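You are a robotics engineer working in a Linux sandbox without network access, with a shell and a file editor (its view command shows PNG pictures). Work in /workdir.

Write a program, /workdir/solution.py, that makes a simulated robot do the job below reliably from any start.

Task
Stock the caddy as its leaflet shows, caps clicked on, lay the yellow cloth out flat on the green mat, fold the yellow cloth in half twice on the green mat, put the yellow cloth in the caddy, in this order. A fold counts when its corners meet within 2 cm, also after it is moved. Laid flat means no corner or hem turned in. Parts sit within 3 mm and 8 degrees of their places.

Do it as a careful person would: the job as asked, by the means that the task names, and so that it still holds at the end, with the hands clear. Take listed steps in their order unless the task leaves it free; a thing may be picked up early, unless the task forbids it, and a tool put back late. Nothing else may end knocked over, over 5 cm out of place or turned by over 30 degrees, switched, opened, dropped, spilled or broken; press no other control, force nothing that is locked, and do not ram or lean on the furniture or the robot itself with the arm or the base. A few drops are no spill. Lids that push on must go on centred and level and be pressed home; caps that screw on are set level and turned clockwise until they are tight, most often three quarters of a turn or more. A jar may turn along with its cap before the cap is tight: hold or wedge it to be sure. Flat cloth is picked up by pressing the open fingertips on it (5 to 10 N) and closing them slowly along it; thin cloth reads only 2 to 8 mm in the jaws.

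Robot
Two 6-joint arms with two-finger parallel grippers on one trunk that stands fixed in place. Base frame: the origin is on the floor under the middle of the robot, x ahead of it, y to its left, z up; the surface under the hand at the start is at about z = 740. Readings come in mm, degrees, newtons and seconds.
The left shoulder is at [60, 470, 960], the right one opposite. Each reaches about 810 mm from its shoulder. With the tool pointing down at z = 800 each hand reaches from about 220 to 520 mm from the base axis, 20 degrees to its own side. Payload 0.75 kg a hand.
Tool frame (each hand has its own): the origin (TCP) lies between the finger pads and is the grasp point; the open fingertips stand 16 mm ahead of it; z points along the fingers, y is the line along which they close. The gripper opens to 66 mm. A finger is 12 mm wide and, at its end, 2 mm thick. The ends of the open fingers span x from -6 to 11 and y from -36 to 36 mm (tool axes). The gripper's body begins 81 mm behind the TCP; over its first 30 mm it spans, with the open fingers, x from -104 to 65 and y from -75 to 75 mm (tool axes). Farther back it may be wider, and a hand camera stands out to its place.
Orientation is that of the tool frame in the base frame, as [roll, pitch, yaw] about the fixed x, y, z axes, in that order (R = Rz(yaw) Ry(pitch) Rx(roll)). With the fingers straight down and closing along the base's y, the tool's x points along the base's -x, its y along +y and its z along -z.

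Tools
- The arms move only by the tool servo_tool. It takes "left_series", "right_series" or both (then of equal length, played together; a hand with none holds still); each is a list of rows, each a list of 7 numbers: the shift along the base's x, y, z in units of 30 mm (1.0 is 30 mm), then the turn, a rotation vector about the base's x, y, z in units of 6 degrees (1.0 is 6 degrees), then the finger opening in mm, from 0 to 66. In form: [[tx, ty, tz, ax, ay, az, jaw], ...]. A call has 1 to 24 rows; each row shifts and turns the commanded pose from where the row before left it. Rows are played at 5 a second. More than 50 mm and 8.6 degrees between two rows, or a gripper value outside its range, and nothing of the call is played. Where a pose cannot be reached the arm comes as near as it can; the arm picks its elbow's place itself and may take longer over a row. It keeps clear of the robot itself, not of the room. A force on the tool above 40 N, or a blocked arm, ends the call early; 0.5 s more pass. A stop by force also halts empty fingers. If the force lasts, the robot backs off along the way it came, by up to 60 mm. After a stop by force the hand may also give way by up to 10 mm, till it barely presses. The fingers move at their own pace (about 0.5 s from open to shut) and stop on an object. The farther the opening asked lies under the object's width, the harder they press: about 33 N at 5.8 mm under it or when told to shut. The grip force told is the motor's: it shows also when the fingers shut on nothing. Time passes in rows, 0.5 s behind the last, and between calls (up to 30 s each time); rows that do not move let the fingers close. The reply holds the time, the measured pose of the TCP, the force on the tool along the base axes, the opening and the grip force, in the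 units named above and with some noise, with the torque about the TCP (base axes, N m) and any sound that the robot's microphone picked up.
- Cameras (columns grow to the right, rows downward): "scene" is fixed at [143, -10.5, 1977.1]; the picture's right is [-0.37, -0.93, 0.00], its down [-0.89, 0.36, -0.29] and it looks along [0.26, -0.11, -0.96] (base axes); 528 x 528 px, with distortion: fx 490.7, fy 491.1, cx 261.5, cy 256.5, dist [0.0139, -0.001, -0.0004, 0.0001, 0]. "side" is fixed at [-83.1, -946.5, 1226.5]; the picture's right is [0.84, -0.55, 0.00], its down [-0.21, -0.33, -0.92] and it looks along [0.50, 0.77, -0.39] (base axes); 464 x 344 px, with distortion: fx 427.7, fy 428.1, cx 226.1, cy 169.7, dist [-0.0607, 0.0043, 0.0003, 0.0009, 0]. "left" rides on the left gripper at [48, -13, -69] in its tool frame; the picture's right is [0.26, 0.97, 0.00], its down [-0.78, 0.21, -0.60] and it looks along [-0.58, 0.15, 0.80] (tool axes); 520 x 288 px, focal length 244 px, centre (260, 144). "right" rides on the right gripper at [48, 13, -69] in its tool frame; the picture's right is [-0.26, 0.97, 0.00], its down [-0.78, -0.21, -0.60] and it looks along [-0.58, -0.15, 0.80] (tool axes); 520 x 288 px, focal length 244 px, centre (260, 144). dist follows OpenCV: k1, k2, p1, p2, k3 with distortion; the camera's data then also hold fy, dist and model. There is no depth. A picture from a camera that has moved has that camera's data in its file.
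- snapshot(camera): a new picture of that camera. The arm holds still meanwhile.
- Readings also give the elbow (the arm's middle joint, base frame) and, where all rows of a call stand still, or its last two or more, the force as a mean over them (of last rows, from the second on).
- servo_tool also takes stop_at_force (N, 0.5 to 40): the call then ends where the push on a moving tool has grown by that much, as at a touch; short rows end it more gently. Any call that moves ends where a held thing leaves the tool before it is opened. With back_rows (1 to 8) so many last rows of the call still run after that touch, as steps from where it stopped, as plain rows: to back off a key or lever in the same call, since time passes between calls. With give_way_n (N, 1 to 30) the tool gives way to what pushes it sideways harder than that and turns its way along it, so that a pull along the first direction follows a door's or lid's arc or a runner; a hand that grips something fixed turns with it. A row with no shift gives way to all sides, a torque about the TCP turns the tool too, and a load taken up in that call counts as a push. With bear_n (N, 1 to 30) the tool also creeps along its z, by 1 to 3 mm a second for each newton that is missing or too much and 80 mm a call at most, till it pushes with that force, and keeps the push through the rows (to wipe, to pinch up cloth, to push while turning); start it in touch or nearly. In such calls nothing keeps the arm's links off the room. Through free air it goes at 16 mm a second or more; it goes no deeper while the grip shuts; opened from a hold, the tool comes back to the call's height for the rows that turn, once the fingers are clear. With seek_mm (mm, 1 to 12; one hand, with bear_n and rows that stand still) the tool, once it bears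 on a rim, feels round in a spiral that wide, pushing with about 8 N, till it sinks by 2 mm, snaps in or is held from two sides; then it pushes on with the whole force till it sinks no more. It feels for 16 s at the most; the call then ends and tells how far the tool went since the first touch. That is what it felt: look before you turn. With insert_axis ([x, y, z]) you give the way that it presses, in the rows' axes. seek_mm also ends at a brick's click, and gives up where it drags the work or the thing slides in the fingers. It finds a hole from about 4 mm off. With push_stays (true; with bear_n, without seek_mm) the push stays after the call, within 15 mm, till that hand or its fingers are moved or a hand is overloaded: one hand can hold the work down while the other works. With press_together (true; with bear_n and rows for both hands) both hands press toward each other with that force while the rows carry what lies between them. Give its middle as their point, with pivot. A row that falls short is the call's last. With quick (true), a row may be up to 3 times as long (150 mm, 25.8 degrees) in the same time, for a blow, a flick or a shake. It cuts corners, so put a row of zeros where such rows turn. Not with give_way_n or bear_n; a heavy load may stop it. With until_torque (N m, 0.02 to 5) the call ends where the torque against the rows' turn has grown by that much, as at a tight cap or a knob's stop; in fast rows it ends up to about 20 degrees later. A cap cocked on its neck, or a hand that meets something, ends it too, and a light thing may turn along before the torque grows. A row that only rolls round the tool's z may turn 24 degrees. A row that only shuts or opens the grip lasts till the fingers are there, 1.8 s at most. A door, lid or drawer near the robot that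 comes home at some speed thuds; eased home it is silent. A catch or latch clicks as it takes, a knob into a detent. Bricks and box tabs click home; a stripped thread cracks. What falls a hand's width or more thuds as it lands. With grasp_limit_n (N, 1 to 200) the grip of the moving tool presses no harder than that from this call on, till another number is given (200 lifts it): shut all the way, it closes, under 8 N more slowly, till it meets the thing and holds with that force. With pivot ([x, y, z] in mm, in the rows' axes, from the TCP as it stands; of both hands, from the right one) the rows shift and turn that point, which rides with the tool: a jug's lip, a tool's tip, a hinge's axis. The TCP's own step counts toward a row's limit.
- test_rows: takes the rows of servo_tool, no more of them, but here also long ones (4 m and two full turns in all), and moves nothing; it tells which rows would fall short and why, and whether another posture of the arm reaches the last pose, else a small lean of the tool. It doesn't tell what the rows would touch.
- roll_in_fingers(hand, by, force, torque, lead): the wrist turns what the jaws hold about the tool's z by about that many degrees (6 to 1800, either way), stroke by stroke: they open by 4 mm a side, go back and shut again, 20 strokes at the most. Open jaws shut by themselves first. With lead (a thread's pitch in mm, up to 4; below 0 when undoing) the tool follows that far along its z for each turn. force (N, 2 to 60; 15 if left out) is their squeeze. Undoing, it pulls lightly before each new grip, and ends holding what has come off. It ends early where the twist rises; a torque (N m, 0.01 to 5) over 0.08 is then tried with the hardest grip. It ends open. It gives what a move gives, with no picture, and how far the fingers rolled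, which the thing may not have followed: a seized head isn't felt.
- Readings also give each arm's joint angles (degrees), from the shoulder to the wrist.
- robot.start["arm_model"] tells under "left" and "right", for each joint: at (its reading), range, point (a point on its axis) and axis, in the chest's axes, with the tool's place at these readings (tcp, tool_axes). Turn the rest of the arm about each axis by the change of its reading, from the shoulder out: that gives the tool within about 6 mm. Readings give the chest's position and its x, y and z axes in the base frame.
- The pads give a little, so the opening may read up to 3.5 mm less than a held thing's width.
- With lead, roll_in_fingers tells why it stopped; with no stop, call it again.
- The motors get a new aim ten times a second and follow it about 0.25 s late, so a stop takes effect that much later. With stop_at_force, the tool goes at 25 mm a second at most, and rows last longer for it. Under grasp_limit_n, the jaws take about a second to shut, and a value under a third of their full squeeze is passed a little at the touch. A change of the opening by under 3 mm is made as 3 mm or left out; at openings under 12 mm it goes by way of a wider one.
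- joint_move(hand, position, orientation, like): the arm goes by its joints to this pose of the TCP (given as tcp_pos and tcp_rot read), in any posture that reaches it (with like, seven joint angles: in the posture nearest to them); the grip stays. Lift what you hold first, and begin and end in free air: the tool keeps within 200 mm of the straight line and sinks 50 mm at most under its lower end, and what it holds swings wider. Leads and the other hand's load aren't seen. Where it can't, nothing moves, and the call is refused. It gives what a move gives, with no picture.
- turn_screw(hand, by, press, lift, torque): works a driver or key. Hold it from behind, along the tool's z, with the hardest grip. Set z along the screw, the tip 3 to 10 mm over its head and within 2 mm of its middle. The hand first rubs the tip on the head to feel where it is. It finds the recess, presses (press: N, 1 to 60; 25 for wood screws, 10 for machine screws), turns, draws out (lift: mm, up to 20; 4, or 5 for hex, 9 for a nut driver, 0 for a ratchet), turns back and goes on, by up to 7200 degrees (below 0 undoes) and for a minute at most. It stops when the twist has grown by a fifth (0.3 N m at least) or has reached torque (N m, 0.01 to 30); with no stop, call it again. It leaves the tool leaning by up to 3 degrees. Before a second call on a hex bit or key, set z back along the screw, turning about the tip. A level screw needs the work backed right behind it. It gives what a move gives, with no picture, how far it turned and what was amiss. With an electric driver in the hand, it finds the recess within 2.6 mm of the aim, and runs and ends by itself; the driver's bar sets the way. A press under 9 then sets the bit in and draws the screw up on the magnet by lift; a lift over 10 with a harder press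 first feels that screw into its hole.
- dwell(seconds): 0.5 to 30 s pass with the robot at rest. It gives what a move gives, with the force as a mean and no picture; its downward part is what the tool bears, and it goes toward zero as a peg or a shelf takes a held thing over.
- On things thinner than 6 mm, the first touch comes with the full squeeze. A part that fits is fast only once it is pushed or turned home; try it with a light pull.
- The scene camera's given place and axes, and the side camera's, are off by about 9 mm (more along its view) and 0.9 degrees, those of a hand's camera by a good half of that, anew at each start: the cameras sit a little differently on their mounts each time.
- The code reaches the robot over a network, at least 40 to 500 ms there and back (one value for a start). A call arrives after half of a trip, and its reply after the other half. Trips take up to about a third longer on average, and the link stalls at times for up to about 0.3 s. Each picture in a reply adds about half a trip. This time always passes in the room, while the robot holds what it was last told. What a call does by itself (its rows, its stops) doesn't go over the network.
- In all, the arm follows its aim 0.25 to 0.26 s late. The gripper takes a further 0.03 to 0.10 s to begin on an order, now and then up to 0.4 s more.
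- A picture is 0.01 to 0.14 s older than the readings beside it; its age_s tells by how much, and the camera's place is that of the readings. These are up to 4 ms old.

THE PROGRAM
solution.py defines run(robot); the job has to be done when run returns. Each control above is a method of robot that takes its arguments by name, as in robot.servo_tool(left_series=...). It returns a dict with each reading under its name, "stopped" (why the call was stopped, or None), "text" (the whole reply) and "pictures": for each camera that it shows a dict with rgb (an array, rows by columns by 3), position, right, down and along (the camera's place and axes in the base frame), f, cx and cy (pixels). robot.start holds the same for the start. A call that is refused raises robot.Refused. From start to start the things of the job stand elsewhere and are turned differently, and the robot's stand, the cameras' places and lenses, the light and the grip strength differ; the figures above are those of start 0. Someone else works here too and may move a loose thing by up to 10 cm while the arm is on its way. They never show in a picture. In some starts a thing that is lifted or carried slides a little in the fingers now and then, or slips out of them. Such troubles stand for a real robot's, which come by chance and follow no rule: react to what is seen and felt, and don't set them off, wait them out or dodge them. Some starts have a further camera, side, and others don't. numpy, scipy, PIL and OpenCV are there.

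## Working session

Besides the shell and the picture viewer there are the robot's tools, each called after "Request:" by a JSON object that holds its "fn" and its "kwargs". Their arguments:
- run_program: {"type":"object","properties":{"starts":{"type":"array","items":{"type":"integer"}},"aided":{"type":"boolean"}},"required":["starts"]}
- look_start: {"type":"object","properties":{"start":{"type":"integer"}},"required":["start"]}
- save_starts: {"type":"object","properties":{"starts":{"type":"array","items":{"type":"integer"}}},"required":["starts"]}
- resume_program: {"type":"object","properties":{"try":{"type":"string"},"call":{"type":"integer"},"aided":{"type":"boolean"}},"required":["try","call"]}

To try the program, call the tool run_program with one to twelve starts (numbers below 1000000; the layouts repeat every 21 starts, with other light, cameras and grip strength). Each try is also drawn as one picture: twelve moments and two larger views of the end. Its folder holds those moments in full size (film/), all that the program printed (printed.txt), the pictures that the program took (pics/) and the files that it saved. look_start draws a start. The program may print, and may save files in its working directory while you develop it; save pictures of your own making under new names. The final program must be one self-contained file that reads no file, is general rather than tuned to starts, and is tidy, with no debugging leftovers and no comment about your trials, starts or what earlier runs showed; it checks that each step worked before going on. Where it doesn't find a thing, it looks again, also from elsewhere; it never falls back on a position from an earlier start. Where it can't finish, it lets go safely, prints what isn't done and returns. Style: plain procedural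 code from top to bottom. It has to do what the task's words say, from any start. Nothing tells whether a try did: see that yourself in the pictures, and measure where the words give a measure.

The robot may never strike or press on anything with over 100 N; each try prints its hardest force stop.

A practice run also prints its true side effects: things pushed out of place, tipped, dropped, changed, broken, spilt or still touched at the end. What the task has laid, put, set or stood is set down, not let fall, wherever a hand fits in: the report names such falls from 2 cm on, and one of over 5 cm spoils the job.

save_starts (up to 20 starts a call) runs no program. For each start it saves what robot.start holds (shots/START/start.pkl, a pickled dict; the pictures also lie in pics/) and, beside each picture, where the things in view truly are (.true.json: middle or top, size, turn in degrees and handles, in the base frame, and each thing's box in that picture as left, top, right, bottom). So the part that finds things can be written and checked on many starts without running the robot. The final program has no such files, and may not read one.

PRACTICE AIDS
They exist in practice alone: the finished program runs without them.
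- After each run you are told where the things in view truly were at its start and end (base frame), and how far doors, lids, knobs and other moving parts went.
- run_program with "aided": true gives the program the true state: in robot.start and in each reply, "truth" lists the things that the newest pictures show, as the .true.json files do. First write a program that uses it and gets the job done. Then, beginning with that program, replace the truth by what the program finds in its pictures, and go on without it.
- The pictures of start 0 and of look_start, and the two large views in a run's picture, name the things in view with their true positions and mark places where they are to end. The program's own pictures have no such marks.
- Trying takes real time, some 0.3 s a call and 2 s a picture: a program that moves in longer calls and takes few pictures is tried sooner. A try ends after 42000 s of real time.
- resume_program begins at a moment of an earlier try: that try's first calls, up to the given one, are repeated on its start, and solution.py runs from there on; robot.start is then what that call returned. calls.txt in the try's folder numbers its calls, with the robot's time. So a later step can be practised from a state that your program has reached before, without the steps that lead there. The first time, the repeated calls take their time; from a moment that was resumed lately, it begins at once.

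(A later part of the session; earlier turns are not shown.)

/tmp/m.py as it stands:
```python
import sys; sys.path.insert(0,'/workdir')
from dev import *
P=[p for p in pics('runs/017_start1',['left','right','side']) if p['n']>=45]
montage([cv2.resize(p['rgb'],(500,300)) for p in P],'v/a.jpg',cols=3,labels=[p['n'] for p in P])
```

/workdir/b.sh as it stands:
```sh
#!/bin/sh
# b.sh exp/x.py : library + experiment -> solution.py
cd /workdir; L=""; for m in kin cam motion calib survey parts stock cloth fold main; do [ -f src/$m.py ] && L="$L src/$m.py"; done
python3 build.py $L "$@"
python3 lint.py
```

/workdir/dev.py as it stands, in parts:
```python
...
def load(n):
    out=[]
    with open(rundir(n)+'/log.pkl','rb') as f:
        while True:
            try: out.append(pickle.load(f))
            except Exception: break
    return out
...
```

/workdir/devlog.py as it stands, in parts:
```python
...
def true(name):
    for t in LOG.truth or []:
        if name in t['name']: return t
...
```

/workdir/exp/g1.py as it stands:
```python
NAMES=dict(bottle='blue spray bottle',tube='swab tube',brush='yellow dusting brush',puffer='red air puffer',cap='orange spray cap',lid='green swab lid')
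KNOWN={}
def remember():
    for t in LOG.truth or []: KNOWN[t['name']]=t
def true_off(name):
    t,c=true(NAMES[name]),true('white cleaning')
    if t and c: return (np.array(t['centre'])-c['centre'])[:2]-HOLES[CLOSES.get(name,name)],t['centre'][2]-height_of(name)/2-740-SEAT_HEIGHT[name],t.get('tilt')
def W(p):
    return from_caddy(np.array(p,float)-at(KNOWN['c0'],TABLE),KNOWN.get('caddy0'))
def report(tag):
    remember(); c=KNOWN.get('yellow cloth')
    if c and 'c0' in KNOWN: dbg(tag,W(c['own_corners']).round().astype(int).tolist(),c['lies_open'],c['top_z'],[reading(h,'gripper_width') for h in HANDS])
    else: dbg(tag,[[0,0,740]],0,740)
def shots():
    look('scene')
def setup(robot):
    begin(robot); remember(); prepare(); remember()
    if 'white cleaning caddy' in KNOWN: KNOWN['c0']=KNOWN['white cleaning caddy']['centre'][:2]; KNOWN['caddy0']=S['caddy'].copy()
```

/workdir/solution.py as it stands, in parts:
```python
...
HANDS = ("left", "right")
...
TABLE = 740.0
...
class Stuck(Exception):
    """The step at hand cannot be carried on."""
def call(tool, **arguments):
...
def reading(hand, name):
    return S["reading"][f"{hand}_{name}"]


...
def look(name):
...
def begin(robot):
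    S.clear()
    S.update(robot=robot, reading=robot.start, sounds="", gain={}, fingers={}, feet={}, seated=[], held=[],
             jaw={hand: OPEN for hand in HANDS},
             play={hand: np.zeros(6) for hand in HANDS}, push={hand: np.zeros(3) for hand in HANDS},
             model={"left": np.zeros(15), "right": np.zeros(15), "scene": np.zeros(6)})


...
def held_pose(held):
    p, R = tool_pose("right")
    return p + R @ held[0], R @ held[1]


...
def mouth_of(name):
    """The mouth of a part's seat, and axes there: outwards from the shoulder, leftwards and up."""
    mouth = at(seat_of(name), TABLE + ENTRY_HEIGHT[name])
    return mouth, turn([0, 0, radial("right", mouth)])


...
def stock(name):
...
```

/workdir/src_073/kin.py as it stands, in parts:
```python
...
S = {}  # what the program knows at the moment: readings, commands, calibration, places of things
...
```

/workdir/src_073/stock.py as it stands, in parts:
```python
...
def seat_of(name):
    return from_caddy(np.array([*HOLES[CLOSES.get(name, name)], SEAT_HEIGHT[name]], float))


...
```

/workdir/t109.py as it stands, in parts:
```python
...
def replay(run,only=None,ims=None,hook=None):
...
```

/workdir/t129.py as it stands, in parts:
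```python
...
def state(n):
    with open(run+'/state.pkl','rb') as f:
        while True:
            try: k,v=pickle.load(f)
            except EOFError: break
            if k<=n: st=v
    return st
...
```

```bash
cd /workdir && cat src/motion.py; sed -n 1,60p src/parts.py
```

```text
# ---------------------------------------------------------------- moving the arms

PLAY = np.array([0.05, 0.55, 0.45, 0.15, 0.15, 0.0])  # how far each joint trails its command through friction
STIFFNESS = np.array([5.0, 5, 4, 2.5, 2, 2.5])  # N m for each degree that a joint is held back


class Stuck(Exception):
    """The step at hand cannot be carried on."""


def call(tool, **arguments):
    try:
        reply = getattr(S["robot"], tool)(**arguments)
    except S["robot"].Refused as refusal:
        raise Stuck(f"{tool} was refused: {refusal}")
    if "time" in reply:
        S["reading"] = reply
    return reply


def reading(hand, name):
    return S["reading"][f"{hand}_{name}"]


def read_joints(hand):
    mirror = 1 if hand == "right" else -1
    return np.delete(reading(hand, "joint angles"), 2) * np.array([mirror, 1, 1, mirror, 1, mirror])


def tool_pose(hand):
    """Where the tool truly is: the readings with the calibration applied."""
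    q, model = read_joints(hand), S["model"][hand]
    p, R = chain(hand, q + model[:6])[2]
    return p + model[6:9] + reading(hand, "tcp_pos") - chain(hand, q)[2][0], R


def true_joints(hand):
    return joints_at(hand, tool_pose(hand), read_joints(hand))


def joints_at(hand, pose, near=None):
    return joints_for(hand, (pose[0] - S["model"][hand][6:9], pose[1]), near)


def wrist_span(hand, pose):
    return np.linalg.norm(pose[0] - HAND_LENGTH * pose[1][:, 2] - SHOULDER[hand] - S["model"][hand][6:9])


def reachable(hand, pose):
    return within_limits(hand, joints_at(hand, pose))


def command_for(hand, q):
    """The pose to ask for so that the joints stand at q, against their friction and the push that is wanted."""
    axes, points, (tcp, _) = chain(hand, q)
    give = np.cross(axes, tcp - points) @ S["push"][hand] / 1000 / STIFFNESS
    return chain(hand, q - S["model"][hand][:6] + PLAY * S["play"][hand] + give)[2]


def rows_for(hand, joints, push=None):
    """Rows that lead a hand from where it is through these joint angles, building up a push (N) on the way."""
    q, rows = true_joints(hand), []
    last = command_for(hand, q)
    pushes = np.linspace(S["push"][hand], np.zeros(3) if push is None else push, len(joints) + 1)[1:]
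    for goal, S["push"][hand] in zip(joints, pushes):
        S["play"][hand] = np.clip(S["play"][hand] + (goal - q) / 0.15, -1, 1)
        q, pose = goal, command_for(hand, goal)
        rows.append(np.r_[(pose[0] - last[0]) / 30, turn_vector(pose[1] @ last[1].T) / 6, S["jaw"][hand]])
        last = pose
    return np.array(rows)


def send(rows, **options):
    """Plays rows for one hand or both. True if all of them ran."""
    count = len(next(iter(rows.values())))
    split = {hand: [] for hand in rows}
    for i in range(count):
        parts = max(int(max(np.linalg.norm(r[i, :3]) * 30 / 49, np.linalg.norm(r[i, 3:6]) * 6 / 8.4)) + 1
                    for r in rows.values())
        for hand, r in rows.items():
            split[hand] += [[float(v) for v in (*(r[i, :6] / parts), r[i, 6])]] * parts
    for first in range(0, len(next(iter(split.values()))), 24):
        series = {hand + "_series": r[first:first + 24] for hand, r in split.items()}
        reply = call("servo_tool", **series, **options)
        S["sounds"] += " ".join(str(value) for key, value in reply.items() if "sound" in key or "heard" in key)
        if reply["stopped"] or any("out of reach" in key for key in reply):
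            dbg("STOP", reply["stopped"], [(k, v) for k, v in reply.items() if "out of reach" in k])
            for hand in rows:
                S["play"][hand], S["push"][hand] = np.zeros(6), np.zeros(3)
            return False
    return True


def steps_between(a, b, step):
    turned = np.linalg.norm(turn_vector(b[1] @ a[1].T))
    return int(max(np.linalg.norm(b[0] - a[0]) / step, turned / min(7.0, step / 3))) + 1


def follow(paths, step=38.0, jaws=None, rest=0, push=None, **options):
    """Moves hands in straight lines through their lists of poses, in time with each other, then rests for some rows."""
    S["jaw"].update(jaws or {})
    last = {hand: tool_pose(hand) for hand in paths}
    joints = {hand: [true_joints(hand)] for hand in paths}
    for goals in zip(*paths.values()):
        goals = dict(zip(paths, goals))
        count = max(steps_between(last[hand], goals[hand], step) for hand in paths)
        for hand in paths:
            for k in range(1, count + 1):
                joints[hand].append(joints_at(hand, blend(last[hand], goals[hand], k / count), joints[hand][-1]))
        last = goals
    return send({hand: rows_for(hand, q[1:] + q[-1:] * rest, push) for hand, q in joints.items()}, **options)


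def go(hand, *poses, jaw=None, **options):
    return follow({hand: poses}, jaws=None if jaw is None else {hand: jaw}, **options)


def sweep(goals):
    """Moves hands by their joints, straight from where these stand to where they must. True if all rows ran."""
    ends = {hand: (true_joints(hand), joints_at(hand, pose)) for hand, pose in goals.items()}
    count = 1
    for hand, (a, b) in ends.items():
        way = [chain(hand, a + (b - a) * s)[2] for s in np.linspace(0, 1, 7)]
        count = max(count, int(6 * max(max(np.linalg.norm(v[0] - u[0]) / 44,
                                           np.linalg.norm(turn_vector(v[1] @ u[1].T)) / 7.8)
                                       for u, v in zip(way, way[1:]))) + 1)
    shares = np.arange(1, count + 1)[:, None] / count
    return send({hand: rows_for(hand, a + (b - a) * shares) for hand, (a, b) in ends.items()})


def swing(goals, jaw=None):
    """Moves hands through free air by their joints, which also unwinds the wrists. True if they have got there."""
    def astray(hand):
        return np.abs(true_joints(hand) - joints_at(hand, goals[hand])).max()

    if jaw is not None:
        S["jaw"].update({hand: jaw for hand in goals})
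    if goals and not sweep(goals):
        for hand in [*goals, *goals]:
            if astray(hand) > 4:
                sweep({hand: goals[hand]})
    for hand in goals:
        if astray(hand) > 25:
            q = joints_at(hand, goals[hand]) - S["model"][hand][:6]
            p, R = chain(hand, q)[2]
            mirror = 1 if hand == "right" else -1
            like = np.insert(q * np.array([mirror, 1, 1, mirror, 1, mirror]), 2, 0.0)
            try:
                call("joint_move", hand=hand, position=p.tolist(), like=like.tolist(),
                     orientation=Rotation.from_matrix(R).as_euler("xyz", degrees=True).tolist())
            except Stuck:
                return False
    return all(astray(hand) < 8 for hand in goals)


def press(hands, force):
    """Has hands that touch something bear straight down on it with this force, without sliding."""
    return send({hand: rows_for(hand, [true_joints(hand)] * 3, -force * UP) for hand in hands})


def still(hands, jaws, **options):
    """Rows that only work the fingers, one for each opening in `jaws`."""
    for hand in hands:
        S["jaw"][hand] = jaws[-1]
    return send({hand: np.c_[np.zeros((len(jaws), 6)), jaws] for hand in hands}, **options)


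def shifted(pose, by):
    return pose[0] + by, pose[1]


def pose_with(point, place, R):
    """The pose that brings a point given in the tool's frame to a place."""
    return place - R @ point, R


# ---------------------------------------------------------------- finding the parts

# Profiles from the foot up: height, radius and the colour above that height. For the flat brush, half its thickness.
PROFILES = {
    "bottle": [(0, 17, "blue"), (28, 17, "pale"), (68, 17, "blue"), (75, 16.5, "blue"), (82, 11, "pale"),
               (86, 11, "pale"), (87, 9, "pale"), (96, 9, "pale"), (97, 6, "pale"), (106, 6, "pale")],
    "tube": [(0, 12, "pale"), (72, 12, "pale"), (73, 11, "pale"), (76, 11, "pale"), (77, 8, "any"), (83, 8, "any")],
    "brush": [(0, 7, "yellow"), (30, 7, "yellow"), (58, 5, "any"), (67, 5, "dark"), (68, 4.2, "dark"), (90, 4.2, "dark")],
    "puffer": [(0, 14, "red"), (26, 14, "red"), (32, 18, "red"), (40, 20.4, "red"), (48, 21, "red"), (57, 19.6, "red"),
               (65, 16, "red"), (71, 11, "red"), (75, 4.5, "dark"), (112, 1.5, "dark")],
    "lid": [(0, 12.3, "green"), (16, 12.3, "green")],
    "cap": [(0, 11, "orange"), (24, 11, "orange")]}
BRUSH_HALF_WIDTH = 12.6
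HUES = {"blue": (205, 22, 0.5), "red": (0, 13, 0.6), "orange": (23, 9, 0.45), "yellow": (45, 10, 0.62),
        "green": (122, 17, 0.45), "cloth": (40, 17, 0.4)}


def colour_map(view, colour):
    """How much each pixel looks like a colour, from 0 to 1."""
    maps = view.setdefault("maps", {})
    if colour not in maps:
        hue, sat, val = hue_sat_val(view)
        level = mat_brightness(view)
        if colour == "mat":
            maps[colour] = mat_colour(view) * (1 - colour_map(view, "green"))
        elif colour == "any":
            maps[colour] = 1 - colour_map(view, "mat")
        elif colour == "pale":
            maps[colour] = ramp(sat, 0.3 + 0.12 * hue_near(hue, 80, 45), 0.2) * ramp(val, 0.5 * level, 0.7 * level)
        elif colour == "dark":
            maps[colour] = ramp(val, 0.75 * level, 0.55 * level) * ramp(sat, 0.55, 0.4)
        else:
            middle, width, least = HUES[colour]
            dim = 0.35 * level if colour == "cloth" else 0.08
            maps[colour] = hue_near(hue, middle, width) * ramp(sat, least - 0.08, least + 0.08) * ramp(val, dim, 1.6 * dim)
    return maps[colour]


def height_of(name):
    return PROFILES[name][-1][0]


def section(name, z):
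    """Radius and colour at a height."""
    heights, radii, colours = zip(*PROFILES[name])
    return np.interp(z, heights, radii), colours[np.searchsorted(heights, z, "right") - 1]


def rings(name, step=4.0):
    """Points on a part's surface in its own frame, ring above ring."""
    heights = np.union1d([row[0] for row in PROFILES[name]], np.arange(0, height_of(name), step))
    round_ = np.array([towards(a) for a in np.arange(0, 360, 7.5)])
    square = round_ / np.linalg.norm(round_, 5, axis=1, keepdims=True)
    radii = [section(name, z)[0] for z in heights]
    return np.array([(square * [r, BRUSH_HALF_WIDTH, 0] if name == "brush" else r * round_) + z * UP
                     for r, z in zip(radii, heights)])


def part_evidence(view, name, feet):
```

```bash
cd /workdir && cat t108.py | head -30; cat t107.py | head -30; cat > t140.py <<'E'
from t109 import *
import offl
run=sys.argv[1]; ims=[]
def hook(name,held,l,r): return ''
replay(run,['bottle','tube','brush','puffer'],ims)
ims=ims[-4:]
cv2.imwrite('v/a.png',np.vstack([np.hstack(ims[i:i+2]) for i in range(0,4,2)]))
print(S['caddy'],seat_of('puffer'))
E
OMP_NUM_THREADS=1 timeout 300 python3 t140.py 073_start141
```

```text
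from pr import *
from t107 import overlay
# all sightings: consecutive (left,right) pairs before the cloth stage, grouped by the part whose seat is nearest in order
def sightings(run):
    rb=prepared(run); L=[l for l in rb.L if l[0]>rb.n]; out=[]; names=list(PROFILES); i=-1; fresh_pick=False
    for k,(n,c) in enumerate(L):
        if c=='right' and not(k and L[k-1]==(n-1,'left')): fresh_pick=True
        if c=='scene' and i==5: break
        if c=='right' and k and L[k-1]==(n-1,'left'):
            p,R=pose_of(picture(run,n,'right'),'right'); z=p[2]-TABLE; y=to_caddy(p)[1]
            if fresh_pick:
                cand=[m for m in names if abs(HOLES[CLOSES.get(m,m)][1]-y)<26 and names.index(m)>=i]
                j=min(names.index(m) for m in cand if names.index(m)>i or len(cand)==1 or True) if cand else i
                j=names.index(min(cand,key=lambda m:(names.index(m)==i,names.index(m)))); i=j; out.append((names[i],[])); fresh_pick=False
            out[-1][1].append((n-1,n))
    return out
if __name__=='__main__':
    for k in range(103,115):
        print(k,[(n,len(s)) for n,s in sightings('066_start%d'%k)])
from pr import *
def ideal(name,lean):
    R=tool_frame(0,lean); return (PAD+R.T@(-GRIP_HEIGHT[name]*UP))*[1,0,1],R.T
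def overlay(name,steer,l,r):
    out=[]
    for n,h in((l,'left'),(r,'right')):
        v=view_at(n,h,S['robot'].rep[h+'_gripper_width']); im=v['rgb'][:,:,::-1].copy(); foot,axes=held_pose(steer)
        if 'drift' in S: v=dict(v,t=v['t']+S['drift'][3:6] if h=='left' else v['t']+S['drift'][9:12])
        _,px,_=silhouette(v,rings(name)@axes.T+foot); c=project(v,foot+axes[:,2]*45).astype(int); k=3 if h=='left' else 1.2
        im=cv2.resize(im,None,fx=k,fy=k,interpolation=cv2.INTER_CUBIC); dots(im,(px+.5)*k-.5,(0,255,0),1); c=(c*k).astype(int)
        im=cv2.copyMakeBorder(im,200,200,200,200,0)[c[1]+30:c[1]+370,c[0]+100:c[0]+300]; im=np.clip(im*1.7,0,255).astype(np.uint8); cv2.putText(im,str(n),(3,14),0,.5,(0,255,255)); out.append(im)
    return np.hstack(out)
if __name__=='__main__':
    run='066_start106'; rb=prepared(run); offl.QUIET=False
    S['seated']=['bottle','tube','brush']; [S['feet'].pop(k,None) for k in S['seated']+['puffer']]
    rb.w=40.0; held=ideal('puffer',20); ims=[]
    for l,r in ((210,211),(217,218),(230,231),(243,244),(251,252),(255,256),(259,260),(263,264),(276,277),(287,288),(294,295),(306,307)):
        rb.n=l-1; rb.rep['left_gripper_width']=66.0
        rb.set('right',pose_of(picture(run,r,'right'),'right')); S['reading']=dict(rb.rep); S['jaw']['right']=0
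        offl.QUIET=True; held,steer,fit=sight('puffer',held)
        mouth,axes=mouth_of('puffer')
        print(l,'fit',round(fit,2),'held',held[0],'foot off mouth',(held_pose(steer)[0]-mouth)@axes,'tilt',round(tilt(held_pose(steer)[1]),1),'tool lean',round(tilt(-tool_pose('right')[1]),1),to_caddy(tool_pose('right')[0]))
        ims.append(overlay('puffer',steer,l,r))
    cv2.imwrite('v/a.png',np.vstack([np.hstack(ims[i:i+4]) for i in range(0,12,4)]))
141 bottle 62 fit 0.87 slid [ 2.7 -0.3 -2.3] off [-9.1 -5.6 11. ] tilt 0.8 lean 20 
141 bottle 75 fit 0.82 slid [ 3.  -0.3 -2.3] off [  1.    0.3 -22.4] tilt 0.2 lean 19 
141 tube 102 fit 0.76 slid [ 1.  -1.6 -0.5] off [-9.9 -5.4 11.6] tilt 1.7 lean 20 
141 tube 117 fit 0.80 slid [ 0.2 -0.9 -0.1] off [ -0.5   0.  -23.7] tilt 0.5 lean 19 
141 brush 143 fit 0.60 slid [ 0.4 -1.9 -0.5] off [-11.1  -4.7  12. ] tilt 1.9 lean 8 
141 brush 154 fit 0.43 slid [-2.1 -1.  -0. ] off [ -0.6  -2.9 -21.7] tilt 3.0 lean 7 
141 puffer 179 fit 0.77 slid [ 0.2 -2.2 -0.6] off [-10.8  -4.6  12.6] tilt 1.3 lean 20 
141 puffer 192 fit 0.76 slid [-1.4 -2.3 -1.3] off [-9.4 -7.7 17.8] tilt 1.6 lean 20 
141 puffer 204 fit 0.72 slid [-3.1 -1.7 -2. ] off [-11.1  -5.6  19. ] tilt 1.5 lean 22 
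141 puffer 217 fit 0.06 slid [-0.8 -1.3 -1.7] off [-15.7 -12.5 -42.3] tilt 1.7 lean 21 
[ 494.2 -258.5    0.2] [ 595.9 -325.6  744. ]
```

```bash
cd /workdir && cat src/cam.py | sed -n 1,200p | grep -n "def begin" -A28; grep -n "def begin" -A22 src/*.py | head -40; grep -n "^def look(" -A25 src/*.py; tail -40 runs/072_start136/solution.py | cut -c1-200; cat build.py; cat v/t131_073.txt | head -70
```

```text
src/calib.py:269:def begin(robot):
src/calib.py-270-    S.clear()
src/calib.py-271-    S.update(robot=robot, reading=robot.start, sounds="", gain={}, fingers={}, feet={}, seated=[], held=[],
src/calib.py-272-             jaw={hand: OPEN for hand in HANDS},
src/calib.py-273-             play={hand: np.zeros(6) for hand in HANDS}, push={hand: np.zeros(3) for hand in HANDS},
src/calib.py-274-             model={"left": np.zeros(15), "right": np.zeros(15), "scene": np.zeros(6)})
src/calib.py-275-
src/calib.py:92:def look(name):
src/calib.py-93-    raw = raw_view(name, call("snapshot", camera=name)["pictures"][name])
src/calib.py-94-    if name not in HANDS:
src/calib.py-95-        return nudged(raw, S["model"][name])
src/calib.py-96-    raw["chain"] = chain(name, read_joints(name))
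src/calib.py-97-    raw["free"] = clear_of_fingers(raw, reading(name, "gripper_width"))
src/calib.py-98-    return dict(calibrated(raw, S["model"][name]), raw=raw)
src/calib.py-99-
src/calib.py-100-
src/calib.py-101-def fit_mount(hand, views):
src/calib.py-102-    """Finds how the camera sits on the hand from the outline of the open fingers."""
src/calib.py-103-    background = np.max([view["rgb"].max(2) for view in views], 0)
src/calib.py-104-    image = cv2.GaussianBlur(np.minimum(background, 130).astype(np.float32), (0, 0), 0.7)
src/calib.py-105-    camera = dict(views[0], **camera_in_tool(hand), free=np.ones(image.shape, np.float32))
src/calib.py-106-    samples, x = finger_outline(OPEN), np.zeros(6)
src/calib.py-107-    for radius in (40, 25, 12, 6, 3):
src/calib.py-108-        pixels, normals, found = find_edges(nudged(camera, x), image, samples, radius, 6)
src/calib.py-109-        edges = samples[found, :3], pixels[found], normals[found]
src/calib.py-110-        x = least_squares(lambda x: np.r_[softened(edge_errors(nudged(camera, x), *edges), radius / 6),
src/calib.py-111-                                          0.5 * x / MODEL_SPREAD[9:]], x).x
src/calib.py-112-    S["model"][hand][9:] = x
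src/calib.py-113-    S["fingers"][hand] = camera, edges
src/calib.py-114-
src/calib.py-115-
src/calib.py-116-def softened(errors, scale):
src/calib.py-117-    """Errors whose squares grow ever more slowly beyond `scale`, so that strays count little."""
def run(robot):
    s = robot.start
    print(s.get("text"))
    for cam in ("right", "side", "scene"):
        try:
            r = robot.snapshot(camera=cam)
        except robot.Refused as e:
            print(e)
            continue
        for t in r.get("truth") or []:
            if "brush" in t["name"]:
                print(cam, t)
import sys,pickle,base64
args=sys.argv[1:];extra=''
if '--resume' in args:
    i=args.index('--resume');rest=args[i+1:];args=args[:i];sts=[]
    for run,n in zip(rest[::2],map(int,rest[1::2])):
        with open(f'/workdir/runs/{run}/state.pkl','rb') as f:
            while True:
                try: k,v=pickle.load(f)
                except EOFError: break
                if k<=n: st=v
        sts.append((float([l for l in open(f'/workdir/runs/{run}/calls.txt') if l.split()[0]==str(n)][0].split()[1]),st))
    extra=f'\n_STATE={base64.b64encode(pickle.dumps(sts))!r}\n'
s=''.join(open(f).read()+'\n' for f in args)+extra+open('/workdir/devlog.py').read()
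compile(s,'solution.py','exec')
open('/workdir/solution.py','w').write(s)
145 269 area 0.25 flaw 22 [147. 165.  97. 242.] [[619, -196], [617, -49], [467, 22], [418, -62]]
145 327 area 0.79 flaw 29 [297. 179. 284. 282.] [[316, -138], [612, -141], [589, 36], [327, 143]]
145 357 area 0.85 flaw 25 [294. 252. 268. 273.] [[274, -146], [568, -138], [555, 113], [287, 127]]
145 375 area 0.90 flaw 19 [301. 259. 281. 269.] [[312, -156], [613, -140], [585, 118], [304, 113]]
145 393 area 0.94 flaw 24 [303. 273. 286. 268.] [[264, -161], [567, -151], [548, 121], [263, 107]]
145 411 area 0.95 flaw 25 [301. 281. 290. 266.] [[309, -175], [610, -154], [583, 125], [295, 90]]
145 436 area 0.90 flaw 27 [263. 289. 262. 300.] [[305, -183], [568, -176], [565, 113], [303, 117]]
145 458 area 1.03 flaw 6 [295. 296. 296. 300.] [[274, -178], [569, -170], [559, 126], [263, 122]]
145 475 area 1.03 flaw 7 [294. 296. 297. 300.] [[271, -174], [565, -167], [557, 129], [259, 126]]
145 501 area 0.52 flaw 6 [148. 296. 149. 300.] [[282, -33], [430, -32], [429, 264], [280, 267]]
145 537 area 0.27 flaw 7 [153. 156. 148. 152.] [[279, 121], [431, 123], [424, 279], [276, 273]]
145 551 area 0.27 flaw 7 [153. 156. 148. 152.] [[278, 121], [431, 123], [424, 278], [276, 273]]
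145 664 area 0.81 flaw 14 [227. 281. 253. 299.] [[338, -192], [564, -176], [588, 104], [336, 108]]
145 686 area 0.95 flaw 22 [264. 284. 295. 304.] [[296, -193], [560, -181], [587, 102], [292, 111]]
145 704 area 0.98 flaw 15 [292. 277. 294. 302.] [[306, -171], [598, -181], [625, 94], [333, 129]]
145 722 area 1.01 flaw 10 [297. 288. 295. 300.] [[266, -167], [563, -184], [585, 103], [291, 132]]
145 751 area 1.02 flaw 6 [295. 290. 295. 300.] [[266, -165], [561, -186], [583, 104], [290, 134]]
145 776 area 0.51 flaw 10 [150. 300. 145. 293.] [[278, -31], [428, -39], [431, 262], [285, 262]]
145 787 area 0.51 flaw 11 [150. 301. 145. 292.] [[278, -31], [428, -38], [431, 263], [285, 262]]
145 811 area 0.86 flaw 11 [254. 296. 241. 298.] [[344, -184], [597, -174], [572, 121], [332, 114]]
145 833 area 1.01 flaw 9 [299. 294. 287. 299.] [[294, -184], [592, -179], [572, 114], [285, 115]]
145 851 area 1.01 flaw 8 [299. 294. 286. 299.] [[294, -184], [593, -180], [571, 114], [285, 115]]
145 869 area 1.01 flaw 7 [299. 294. 285. 299.] [[294, -184], [593, -179], [570, 114], [285, 115]]
145 904 area 1.01 flaw 6 [298. 296. 287. 299.] [[293, -183], [591, -180], [571, 115], [284, 115]]
145 931 area 0.85 flaw 13 [242. 298. 250. 294.] [[329, -191], [571, -182], [573, 116], [323, 103]]
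145 956 area 0.93 flaw 9 [243. 299. 298. 297.] [[317, -161], [560, -170], [576, 129], [278, 134]]
145 978 area 1.03 flaw 5 [295. 301. 295. 295.] [[312, -165], [607, -175], [614, 126], [319, 130]]
145 1001 area 1.03 flaw 4 [292. 301. 297. 298.] [[312, -165], [604, -175], [615, 125], [318, 133]]
145 1026 area 0.52 flaw 4 [145. 299. 149. 300.] [[287, -35], [432, -28], [430, 271], [281, 265]]
145 1062 area 0.27 flaw 9 [152. 154. 149. 157.] [[279, 126], [431, 127], [427, 281], [278, 283]]
145 1102 area 0.19 flaw 9 [154. 102. 148. 110.] [[378, -383], [531, -404], [540, -302], [394, -274]]
145 1113 area 0.19 flaw 9 [150. 104. 149. 110.] [[378, -383], [526, -405], [541, -302], [394, -275]]
145 1136 area 0.30 flaw 11 [146. 180. 146. 178.] [[406, -121], [534, -52], [452, 109], [325, 38]]
145 1226 area 0.88 flaw 22 [282. 290. 267. 265.] [[286, -149], [568, -163], [566, 127], [299, 115]]
145 1244 area 0.96 flaw 12 [292. 297. 294. 268.] [[313, -150], [604, -171], [603, 126], [309, 118]]
145 1262 area 1.01 flaw 7 [296. 289. 296. 299.] [[273, -175], [569, -163], [562, 126], [267, 124]]
145 1285 area 1.01 flaw 6 [294. 291. 296. 297.] [[273, -173], [566, -164], [560, 127], [264, 124]]
145 1308 area 1.01 flaw 5 [292. 291. 297. 296.] [[272, -170], [564, -163], [559, 127], [262, 127]]
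145 1333 area 0.51 flaw 6 [147. 297. 147. 298.] [[287, -32], [434, -31], [432, 266], [285, 266]]
145 1361 area 0.32 flaw 11 [169. 226. 150. 136.] [[287, 124], [440, 51], [427, 276], [278, 260]]
145 1368 area 0.32 flaw 10 [169. 226. 150. 136.] [[288, 124], [440, 51], [427, 276], [278, 259]]
145 1389 area 0.37 flaw 21 [150. 207. 128. 283.] [[243, 62], [384, 12], [488, 191], [409, 292]]
145 1494 area 0.83 flaw 16 [259. 289. 235. 293.] [[306, -127], [563, -154], [586, 133], [353, 162]]
145 1512 area 0.92 flaw 16 [282. 284. 257. 303.] [[269, -131], [550, -152], [563, 132], [309, 170]]
145 1530 area 0.90 flaw 21 [282. 265. 273. 304.] [[306, -142], [589, -151], [607, 113], [338, 160]]
145 1548 area 0.96 flaw 17 [285. 283. 283. 304.] [[279, -137], [564, -146], [579, 137], [297, 166]]
145 1566 area 0.96 flaw 14 [286. 281. 277. 304.] [[279, -137], [565, -146], [573, 135], [298, 167]]
145 1593 area 0.87 flaw 6 [253. 300. 252. 291.] [[332, -164], [584, -156], [566, 144], [315, 126]]
145 1618 area 0.86 flaw 27 [212. 294. 284. 299.] [[339, -148], [550, -173], [560, 122], [277, 144]]
145 1640 area 0.98 flaw 9 [280. 296. 291. 291.] [[308, -151], [588, -171], [596, 124], [306, 141]]
145 1658 area 1.02 flaw 12 [295. 296. 296. 298.] [[254, -153], [548, -169], [559, 127], [264, 145]]
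145 1676 area 1.03 flaw 9 [293. 298. 299. 299.] [[254, -157], [546, -170], [557, 128], [259, 142]]
145 1699 area 1.03 flaw 6 [290. 298. 300. 300.] [[255, -159], [544, -172], [555, 125], [256, 140]]
145 1724 area 0.52 flaw 6 [145. 300. 148. 301.] [[286, -33], [431, -32], [432, 267], [283, 268]]
145 1755 area 0.28 flaw 11 [154. 175. 146. 146.] [[280, 125], [435, 116], [424, 290], [280, 270]]
145 1765 area 0.28 flaw 11 [154. 175. 146. 144.] [[281, 125], [434, 116], [424, 291], [280, 269]]
145 1846 area 0.66 flaw 21 [290. 264. 261. 149.] [[327, -43], [603, -133], [575, 130], [315, 106]]
145 1933 area 0.94 flaw 23 [305. 289. 260. 295.] [[293, -181], [581, -82], [479, 189], [232, 107]]
145 1951 area 1.00 flaw 13 [291. 292. 298. 293.] [[344, -181], [618, -83], [523, 193], [242, 93]]
145 1969 area 1.01 flaw 16 [291. 291. 298. 297.] [[345, -181], [619, -82], [521, 192], [239, 96]]
145 1997 area 1.01 flaw 14 [288. 296. 301. 296.] [[348, -176], [618, -77], [524, 203], [241, 100]]
145 2020 area 0.82 flaw 7 [235. 294. 241. 300.] [[311, -175], [545, -163], [541, 131], [300, 125]]
145 2048 area 0.92 flaw 19 [263. 299. 269. 297.] [[336, -188], [597, -158], [567, 140], [300, 106]]
145 2071 area 1.03 flaw 14 [297. 296. 299. 299.] [[296, -185], [591, -152], [560, 142], [263, 112]]
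145 2089 area 1.03 flaw 14 [296. 297. 298. 299.] [[291, -180], [586, -150], [558, 145], [261, 118]]
145 2107 area 1.03 flaw 14 [295. 297. 299. 299.] [[289, -178], [583, -148], [555, 148], [258, 120]]
145 2130 area 1.03 flaw 10 [296. 297. 298. 299.] [[275, -167], [571, -141], [547, 155], [250, 131]]
145 2147 area 1.02 flaw 7 [298. 297. 292. 299.] [[267, -161], [564, -136], [542, 160], [251, 138]]
145 2172 area 0.52 flaw 15 [147. 304. 148. 299.] [[285, -36], [432, -29], [421, 275], [273, 263]]
145 2186 area 0.52 flaw 15 [147. 304. 148. 299.] [[286, -36], [433, -29], [421, 275], [274, 263]]
```

View /workdir/v/a.png

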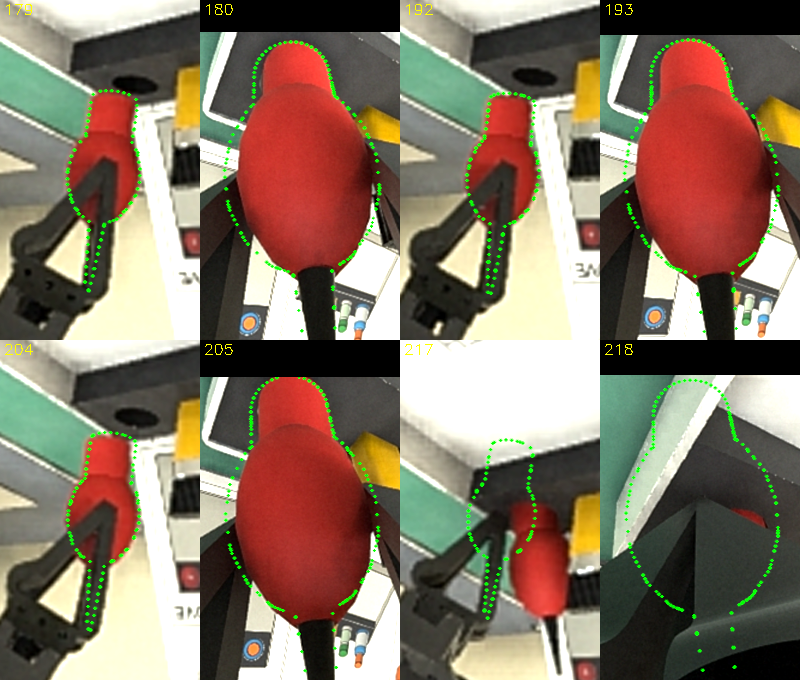

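```bash
cd /workdir && cat devlog.py; grep -n "fingers\"\]" src/*.py; cat > mkh.py <<'E'
# mkh.py RUN exp.py : embed the offline state of an unaided run
import sys,pickle,base64
st,n=pickle.load(open(f'v/prep_{sys.argv[1]}.pkl','rb'))
open('exp/state.py','w').write(f'import pickle,base64\nPREP=pickle.loads(base64.b64decode({base64.b64encode(pickle.dumps(st))!r}))\n')
E
python3 mkh.py 073_start141; cat exp/g4.py | head -30; cat exp/g3.py
```

```text
# ---- dev logging (not part of the final program)
import pickle as _pk
class _Log:
    def __init__(s, r):
        s._r = r; s.Refused = r.Refused; s.start = r.start; s.n = 0; s.truth = r.start.get('truth'); s.t = 0
        s._g = open('state.pkl', 'wb'); s._f = open('log.pkl', 'wb'); s._w('start', {}, r.start)
    def _w(s, name, kw, rep):
        _pk.dump((s.n, name, kw, rep), s._f); s._f.flush()
    def __getattr__(s, name):
        f = getattr(s._r, name)
        def g(**kw):
            rep = f(**kw); s.n += 1
            if rep.get('truth'): s.truth = rep['truth']
            s.t = rep.get('time', s.t)
            s._w(name, kw, rep)
            _pk.dump((s.n, ({k: v for k, v in S.items() if k not in ('robot', 'fingers', 'FIT', 'views', 'slacks', 'most')}, globals().get('KNOWN'))), s._g); s._g.flush()
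            return rep
        return g
_run = run
def run(robot):
    import builtins
    lg = _Log(robot)
    globals()['LOG'] = lg
    globals()['print'] = lambda *a, **k: builtins.print('[%d %.0fs]' % (lg.n, lg.t), *a, flush=True, **k)
    np.set_printoptions(precision=1, suppress=True, linewidth=200)
    _run(lg)
def dbg(*a):
    import builtins
    with open('dbg.txt','a') as f: builtins.print('[%d %.0fs]' % (LOG.n, LOG.t), *a, file=f)
def true(name):
    for t in LOG.truth or []:
        if name in t['name']: return t
def restore(robot):
    import base64
    st, known = min(_pk.loads(base64.b64decode(_STATE)), key=lambda e: abs(e[0] - robot.start['time']))[1]
    S.clear(); S.update(st); S['robot'] = robot; S['fingers'] = dict.fromkeys(HANDS)
    if 'time' in robot.start: S['reading'] = robot.start
    if known: KNOWN.update(known)
src/calib.py:77:    margin = 9 if view["name"] in S["fingers"] else 31
src/calib.py:113:    S["fingers"][hand] = camera, edges
src/calib.py:208:    camera, fingers = S["fingers"][hand]
def closeups(seen, where, names):
    c=cornerat(seen[0],45); dirs=dict(A=[0,-1,-2],B=[0,-1,-1],C=[1,0,-0.55],D=[1,1,-0.8],E=[0.01,0,-1])
    for n in names:
        rise('right' if where=='caddy' else 'left',915); peer_at(c+12*UP-np.array([15,15,0.]),dirs[n]); report('VIEW_%s_%s'%(where,n)); dbg('  corners',seen[0].round(1).tolist())
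def cornerat(c,az): return max(c,key=lambda k:k@towards(az))
def run(robot):
    global PATIENCE
    setup(robot)
    for name in PROFILES:
        try: stock(name)
        except Stuck as e: print(e)
        dbg("DONE", name, true_off(name))
    rise("right", 930); print('stocked',S['seated'])
    real=globals()['find_cloth']
    def bounded():
        if elapsed()>1620: raise Stuck('time')
        return real()
    globals()['find_cloth']=bounded
    try:
        while True:
            if again_until(fold_first, spread_cloth(), spread_cloth) and again_until(fold_second, see_folded(1), lambda: see_folded(1)):
                seen=see_folded(2)
                if seen:
                    closeups(seen,'mat','BC')
                    if again_until(put_in_caddy, seen, lambda: see_folded(2)):
                        globals()['find_cloth']=real
                        seen=see_folded(2)
                        globals()['find_cloth']=bounded
                        if seen:
                            dbg('LAG',top_layer_lag(seen[0])); report('VIEW_caddy_A'); dbg('  corners',seen[0].round(1).tolist())
def run(robot):
    setup(robot)
    S.update(until=1450)
    for name in PROFILES:
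        try: stock(name)
        except Stuck as e: print(e)
        dbg("DONE", name, true_off(name))
    rise("right", 930); print('stocked',S['seated'])
    try: stow_cloth(); print('stowed')
    except Stuck as e: print(e)
    draw_back(); shots(); report('END')
```

```bash
cd /workdir && cat > exp/h1.py <<'E'
def run(robot):
    begin(robot); S.update(PREP); S['fingers']=dict.fromkeys(HANDS)
    if 'time' not in robot.start: call('dwell',seconds=0.5)
    S['seated']=['bottle','tube','brush']; [S['feet'].pop(k) for k in S['seated']]
    real=globals()['lead_foot']
    def lead(name,steer,*o,**k):
        off=real(name,steer,*o,**k); look('left'); t=true(NAMES[name])
        dbg('      TRUE',np.array(o[-1],float),'est',off,'true',true_off(name),'w',reading('right','gripper_width'),{k:v for k,v in (t or {}).items() if k in('axes','up','foot','tilt','centre')}); return off
    globals()['lead_foot']=lead
    real2=globals()['sight']
    def sight2(name,held):
        r=real2(name,held); mouth,axes=mouth_of(name); foot,ax=held_pose(r[1])
        dbg('   SIGHT held',r[0][0],'est middle off',(foot+56*ax[:,2]-seat_of(name))[:2],foot[2]-TABLE-4,'tilt',ax[:,2]*57,'true',true_off(name),true(NAMES[name])); return r
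    globals()['sight']=sight2
    real3=globals()['look_round']
    def stop(a): raise Stuck('again')
    globals()['look_round']=stop
    try: stock('puffer')
    except Stuck as e: print(e)
    look('left'); dbg('END',true_off('puffer'))
E
./b.sh exp/state.py exp/g1.py exp/h1.py
```

```text
undefined _STATE in restore
duplicates []
```

Request:
{"fn": "resume_program", "kwargs": {"try": "073_start141", "call": 134, "aided": true}}

```text
start 141: the program ran to its end; ended at 301 s after 108 calls; force stops 0; side effects: none; picture: runs/074_start141/film.png
truly, at the start (base frame, mm): blue spray bottle middle [283.0, -411.0, 793.0], turned 3.0 degrees; swab tube middle [311.0, -313.0, 781.0], turned 9.0 degrees; yellow dusting brush middle [306.0, -249.0, 785.0], turned -104.0 degrees; red air puffer middle [370.0, 14.0, 796.0], turned -150.0 degrees; orange spray cap middle [453.0, -416.0, 752.0], turned -160.0 degrees; green swab lid middle [318.0, -465.0, 748.0], turned 35.0 degrees; yellow cloth middle [495.0, -28.0, 756.0], its own corners [[451.0, 11.0, 741.0], [421.0, -64.0, 752.0], [611.0, -95.0, 741.0], [497.0, 40.0, 741.0]], 27% lying open; green mat top [574.0, 15.0, 740.0], turned -90.0 degrees; caddy top [471.0, -260.0, 744.0], turned -90.0 degrees; white cleaning caddy middle [500.0, -260.0, 754.0], turned -90.0 degrees; caddy leaflet middle [767.0, -177.0, 873.0], turned -90.0 degrees
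truly, at the end (base frame, mm): blue spray bottle middle [602.0, -189.0, 797.0], turned 78.0 degrees; swab tube middle [602.0, -237.0, 785.0], turned -38.0 degrees; yellow dusting brush middle [602.0, -280.0, 789.0], turned -92.0 degrees; red air puffer middle [602.0, -327.0, 800.0], turned -168.0 degrees; orange spray cap middle [453.0, -416.0, 752.0], turned -160.0 degrees; green swab lid middle [318.0, -465.0, 748.0], turned 35.0 degrees; yellow cloth middle [495.0, -28.0, 756.0], its own corners [[451.0, 11.0, 741.0], [421.0, -64.0, 752.0], [611.0, -95.0, 741.0], [497.0, 40.0, 741.0]], 27% lying open; green mat top [574.0, 15.0, 740.0], turned -90.0 degrees; caddy top [471.0, -260.0, 744.0], turned -90.0 degrees; white cleaning caddy middle [500.0, -260.0, 754.0], turned -90.0 degrees; caddy leaflet middle [767.0, -177.0, 873.0], turned -90.0 degrees; finned aluminium block middle [447.0, -598.0, 757.0], turned -86.0 degrees; brass thumb nut middle [357.0, -570.0, 750.0], turned -90.0 degrees; white data lead middle [392.0, 722.0, 743.0]; blue network lead middle [467.0, 723.0, 743.0]; brass thumb nut middle [357.0, -626.0, 750.0], turned -90.0 degrees
[107 301s] The puffer is in its place.
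```

```bash
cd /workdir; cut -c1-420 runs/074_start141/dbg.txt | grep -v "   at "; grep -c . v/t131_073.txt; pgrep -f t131
```

```text
[3 194s] first puffer [365.3  14.4  -0.8] 0.91 0.98
[3 194s] plans [[1.1, 20.0, 57.8, 45.0, 41.4], [1.4, 14.0, 57.8, 45.0, 41.4]]
[7 198s] second [365.   13.7   0.1] 0.9 [365.   13.9  -0.6] 20 58 45
[10 201s] off [1.  0.5 1.7]
[11 203s] width 34.4 24.3
[15 212s] caddy agrees 1.29 0.7
[19 216s] sight [ 0.   0.   0.1  0.8 -1.   0.6 -0.  -0.   0.  -0.5  0.6  0.4 -0.7  0.   0.5  0.7 -1.   0.   0.  -0. ] 0.75 [366, 53] [45, 41] puffer
[19 216s]    SIGHT held [20.8 -0.6 55.4] est middle off [-11.5  -5.2] 34.95559371477543 tilt [-1.6 -0.  57. ] true (array([-12.5,  -4.7]), 35.0, 1) {'name': 'red air puffer', 'centre': [589.0, -332.0, 835.0], 'size': [42.0, 42.0, 112.0], 'yaw': -162.0, 'tilt': 1, 'foot_top_z': [779.0, 892.0]}
[21 219s]       TRUE [-4.5 -1.   6. ] est [-4.8 -2.5  5.6] true (array([-6.5, -2.7]), 28.0, 1) w 34.3 {'centre': [595.0, -330.0, 828.0], 'tilt': 1}
[23 220s]       TRUE [-2.5  0.   2. ] est [-1.6  0.1  2.1] true (array([-4.5,  0.3]), 25.0, 1) w 34.3 {'centre': [597.0, -327.0, 825.0], 'tilt': 1}
[25 222s]       TRUE [ 0.  0. -5.] est [ 0.6  1.3 -0.9] true (array([-2.5,  2.3]), 22.0, 1) w 34.2 {'centre': [599.0, -325.0, 822.0], 'tilt': 1}
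[27 224s]       TRUE [ 0.   0.  -3.5] est [ 2.7  2.  -0.9] true (array([-0.5,  3.3]), 22.0, 3) w 34.4 {'centre': [601.0, -324.0, 822.0], 'tilt': 3}
[29 225s]       TRUE [ 2.7  2.  20. ] est [-3.3  1.2  6.4] true (array([-4.5,  1.3]), 29.0, 3) w 34.4 {'centre': [597.0, -326.0, 829.0], 'tilt': 3}
[31 226s] caddy agrees 1.1 1.5
[35 229s] sight [ 0.   0.   0.1  0.9 -1.1  0.6 -0.  -0.   0.  -0.5  0.8  0.6  0.1 -0.2  0.1 -0.2  1.7  0.1  0.  -0.1] 0.72 [388, 46] [49, 39] puffer
[35 229s]    SIGHT held [22.3 -0.6 54.9] est middle off [-7.8 -8.6] 42.42449659109798 tilt [ 0.6  1.2 57. ] true (array([-8.5, -7.7]), 43.0, 3) {'name': 'red air puffer', 'centre': [593.0, -335.0, 843.0], 'size': [42.0, 42.0, 112.0], 'yaw': -165.0, 'tilt': 3, 'foot_top_z': [786.0, 900.0]}
[37 232s]       TRUE [-4.5 -1.   6. ] est [-2.7 -1.   6.1] true (array([-2.5,  0.3]), 29.0, 3) w 34.4 {'centre': [599.0, -327.0, 829.0], 'tilt': 3}
[39 234s]       TRUE [-2.5  0.   2. ] est [-1.  -0.8  3.8] true (array([-1.5,  1.3]), 26.0, 3) w 34.4 {'centre': [600.0, -326.0, 826.0], 'tilt': 3}
[41 235s]       TRUE [-2.5  0.   2. ] est [-4.5 -0.3 -0.7] true (array([-4.5,  0.3]), 22.0, 3) w 34.4 {'centre': [597.0, -327.0, 822.0], 'tilt': 3}
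[43 236s]       TRUE [-2.5  0.   2. ] est [-3.9  0.3  1.8] true (array([-3.5,  1.3]), 24.0, 3) w 34.4 {'centre': [598.0, -326.0, 824.0], 'tilt': 3}
[45 238s]       TRUE [ 0.  0. -5.] est [ 2.8  1.1 -2.6] true (array([2.5, 4.3]), 20.0, 6) w 34.3 {'centre': [604.0, -323.0, 820.0], 'tilt': 6}
[47 240s]       TRUE [ 0.   0.  -3.5] est [ 2.4  0.7 -2. ] true (array([1.5, 3.3]), 21.0, 5) w 34.2 {'centre': [603.0, -324.0, 821.0], 'tilt': 5}
[49 241s]       TRUE [ 2.4  0.7 20. ] est [-3.5 -1.   9. ] true (array([-2.5,  0.3]), 31.0, 4) w 34.2 {'centre': [599.0, -327.0, 831.0], 'tilt': 4}
[51 243s] caddy agrees 1.17 1.3
[55 245s] sight [ 0.   0.   0.1  1.  -1.2  0.6 -0.  -0.1  0.  -0.5  0.7  0.7 -0.8  0.2 -0.2  0.2  0.9 -0.  -0.   0.2] 0.74 [363, 55] [48, 40] puffer
[55 245s]    SIGHT held [22.3 -0.6 54.5] est middle off [-6.8 -7.3] 43.83360734179462 tilt [-0.1  0.7 57. ] true (array([-7.5, -5.7]), 44.0, 1) {'name': 'red air puffer', 'centre': [594.0, -333.0, 844.0], 'size': [42.0, 42.0, 112.0], 'yaw': -166.0, 'tilt': 1, 'foot_top_z': [787.0, 901.0]}
[57 248s]       TRUE [-4.5 -1.   6. ] est [-5.1 -1.   5.5] true (array([-4.5, -2.7]), 28.0, 2) w 34.2 {'centre': [597.0, -330.0, 828.0], 'tilt': 2}
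[59 250s]       TRUE [-2.5  0.   2. ] est [-2.9  0.2  1. ] true (array([-3.5, -0.7]), 23.0, 2) w 34.2 {'centre': [598.0, -328.0, 823.0], 'tilt': 2}
[61 252s]       TRUE [ 0.  0. -5.] est [ 1.1  1.2 -1.2] true (array([0.5, 1.3]), 21.0, 5) w 34.2 {'centre': [602.0, -326.0, 821.0], 'tilt': 5}
[63 253s]       TRUE [ 0.   0.  -3.5] est [ 4.5  2.3 -2.3] true (array([3.5, 3.3]), 20.0, 8) w 34.1 {'centre': [605.0, -324.0, 820.0], 'tilt': 8}
[65 255s]       TRUE [ 4.5  0.3 20. ] est [-3.7 -0.7  8.7] true (array([-2.5,  0.3]), 31.0, 8) w 34.1 {'centre': [599.0, -327.0, 831.0], 'tilt': 8}
[67 256s] caddy agrees 1.15 1.4
[71 259s] sight [ 0.   0.   0.1  1.  -1.3  0.5 -0.  -0.   0.  -0.5  0.8  0.6  0.3 -0.1 -0.3 -0.1  3.2  0.   0.  -0.1] 0.69 [388, 50] [50, 29] puffer
[71 259s]    SIGHT held [25.2 -0.6 53. ] est middle off [-6.7 -9.5] 42.99718641660627 tilt [ 1.6  2.1 56.9] true (array([-7.5, -7.7]), 43.0, 6) {'name': 'red air puffer', 'centre': [594.0, -335.0, 843.0], 'size': [42.0, 42.0, 112.0], 'yaw': -168.0, 'tilt': 6, 'foot_top_z': [785.0, 902.0]}
[73 262s]       TRUE [-4.5 -1.   6. ] est [-5.  -0.9  4.1] true (array([-4.5,  3.3]), 27.0, 6) w 34.1 {'centre': [597.0, -324.0, 827.0], 'tilt': 6}
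[75 263s]       TRUE [-2.5  0.   2. ] est [-2.9  0.5  1.8] true (array([-2.5,  5.3]), 24.0, 6) w 34.1 {'centre': [599.0, -322.0, 824.0], 'tilt': 6}
[77 265s]       TRUE [ 0.  0. -5.] est [ 3.6  0.2 -1. ] true (array([3.5, 6.3]), 21.0, 8) w 34.1 {'centre': [605.0, -321.0, 821.0], 'tilt': 8}
[79 267s]       TRUE [ 0.   0.  -3.5] est [ 2.5 -0.7 -2.4] true (array([2.5, 5.3]), 20.0, 8) w 34.1 {'centre': [604.0, -322.0, 820.0], 'tilt': 8}
[81 268s]       TRUE [ 2.5  1.3 20. ] est [-4.2  1.4  7.7] true (array([-3.5,  3.3]), 30.0, 5) w 34.1 {'centre': [598.0, -324.0, 830.0], 'tilt': 5}
[83 270s] caddy agrees 1.09 1.3
[87 272s] sight [-0.   0.   0.1  0.9 -1.   0.7  0.  -0.1 -0.  -0.4  0.6  0.3 -0.6 -0.1 -1.1  0.6  0.4  0.1 -0.1  0.1] 0.72 [390, 66] [46, 31] puffer
[87 272s]    SIGHT held [24.8 -1.2 51.8] est middle off [-8.1 -6.1] 43.584999465371766 tilt [-0.6  0.6 57. ] true (array([-9.5, -4.7]), 43.0, 2) {'name': 'red air puffer', 'centre': [592.0, -332.0, 843.0], 'size': [42.0, 42.0, 112.0], 'yaw': -168.0, 'tilt': 2, 'foot_top_z': [786.0, 900.0]}
[89 275s]       TRUE [-4.5 -1.   6. ] est [-5.7 -2.4  5. ] true (array([-4.5, -0.7]), 27.0, 2) w 34.1 {'centre': [597.0, -328.0, 827.0], 'tilt': 2}
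[91 277s]       TRUE [-2.5  0.   2. ] est [-0.9  0.5  2.6] true (array([-0.5,  3.3]), 24.0, 2) w 34.1 {'centre': [601.0, -324.0, 824.0], 'tilt': 2}
[93 278s]       TRUE [-2.5  0.   2. ] est [-2.7  0.5  0.1] true (array([-2.5,  2.3]), 22.0, 2) w 34.1 {'centre': [599.0, -325.0, 822.0], 'tilt': 2}
[95 280s]       TRUE [ 0.  0. -5.] est [ 1.3  0.  -2.7] true (array([1.5, 2.3]), 19.0, 3) w 34.1 {'centre': [603.0, -325.0, 819.0], 'tilt': 3}
[97 282s]       TRUE [ 0.   0.  -3.5] est [ 0.3 -0.4 -5.3] true (array([0.5, 2.3]), 16.0, 3) w 34.1 {'centre': [602.0, -325.0, 816.0], 'tilt': 3}
[104 288s] sight [ 0.   0.   0.1  1.  -1.   0.7  0.  -0.   0.  -0.6  0.5  0.2  0.3  0.3  1.7  0.6  2.6 -0.   0.2  0. ] 0.35 [314, 47] [8, 17] puffer
[104 288s] sight [ 0.   0.   0.1  1.  -1.   0.7  0.  -0.   0.  -0.6  0.5  0.2  1.5  0.3  0.9 -1.   2.7  0.   0.2  0. ] 0.36 [320, 46] [8, 25] puffer
[104 288s] slid 22 0.35 0.36 [-3.  1. 21.]
[104 288s] sight [ 0.   0.   0.1  1.  -1.   0.7  0.  -0.   0.  -0.6  0.5  0.2 -1.1  0.   1.3 -0.4 -3.3 -0.   0.2  0. ] 0.39 [306, 49] [5, 33] puffer
[104 288s] slid 11 0.35 0.39 [ 4.  0. 10.]
[104 288s] sight [ 0.   0.   0.1  1.  -1.   0.7  0.  -0.   0.  -0.6  0.5  0.2 -0.7  0.2 -0.3  0.9  0.9  0.1  0.2  0. ] 0.26 [304, 42] [8, 14] puffer
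[104 288s] slid -9 0.35 0.26 [-0. -1. -8.]
[104 288s]    SIGHT held [27.2 -1.4 52.5] est middle off [2.9 0.5] -1.2292398205561312 tilt [ 1.7  2.2 56.9] true (array([1.5, 1.3]), 1.0, 3) {'name': 'red air puffer', 'centre': [603.0, -326.0, 801.0], 'size': [42.0, 42.0, 112.0], 'yaw': -168.0, 'tilt': 3, 'foot_top_z': [743.0, 858.0]}
[108 301s] END (array([0.5, 0.3]), 0.0, 0)
570
```

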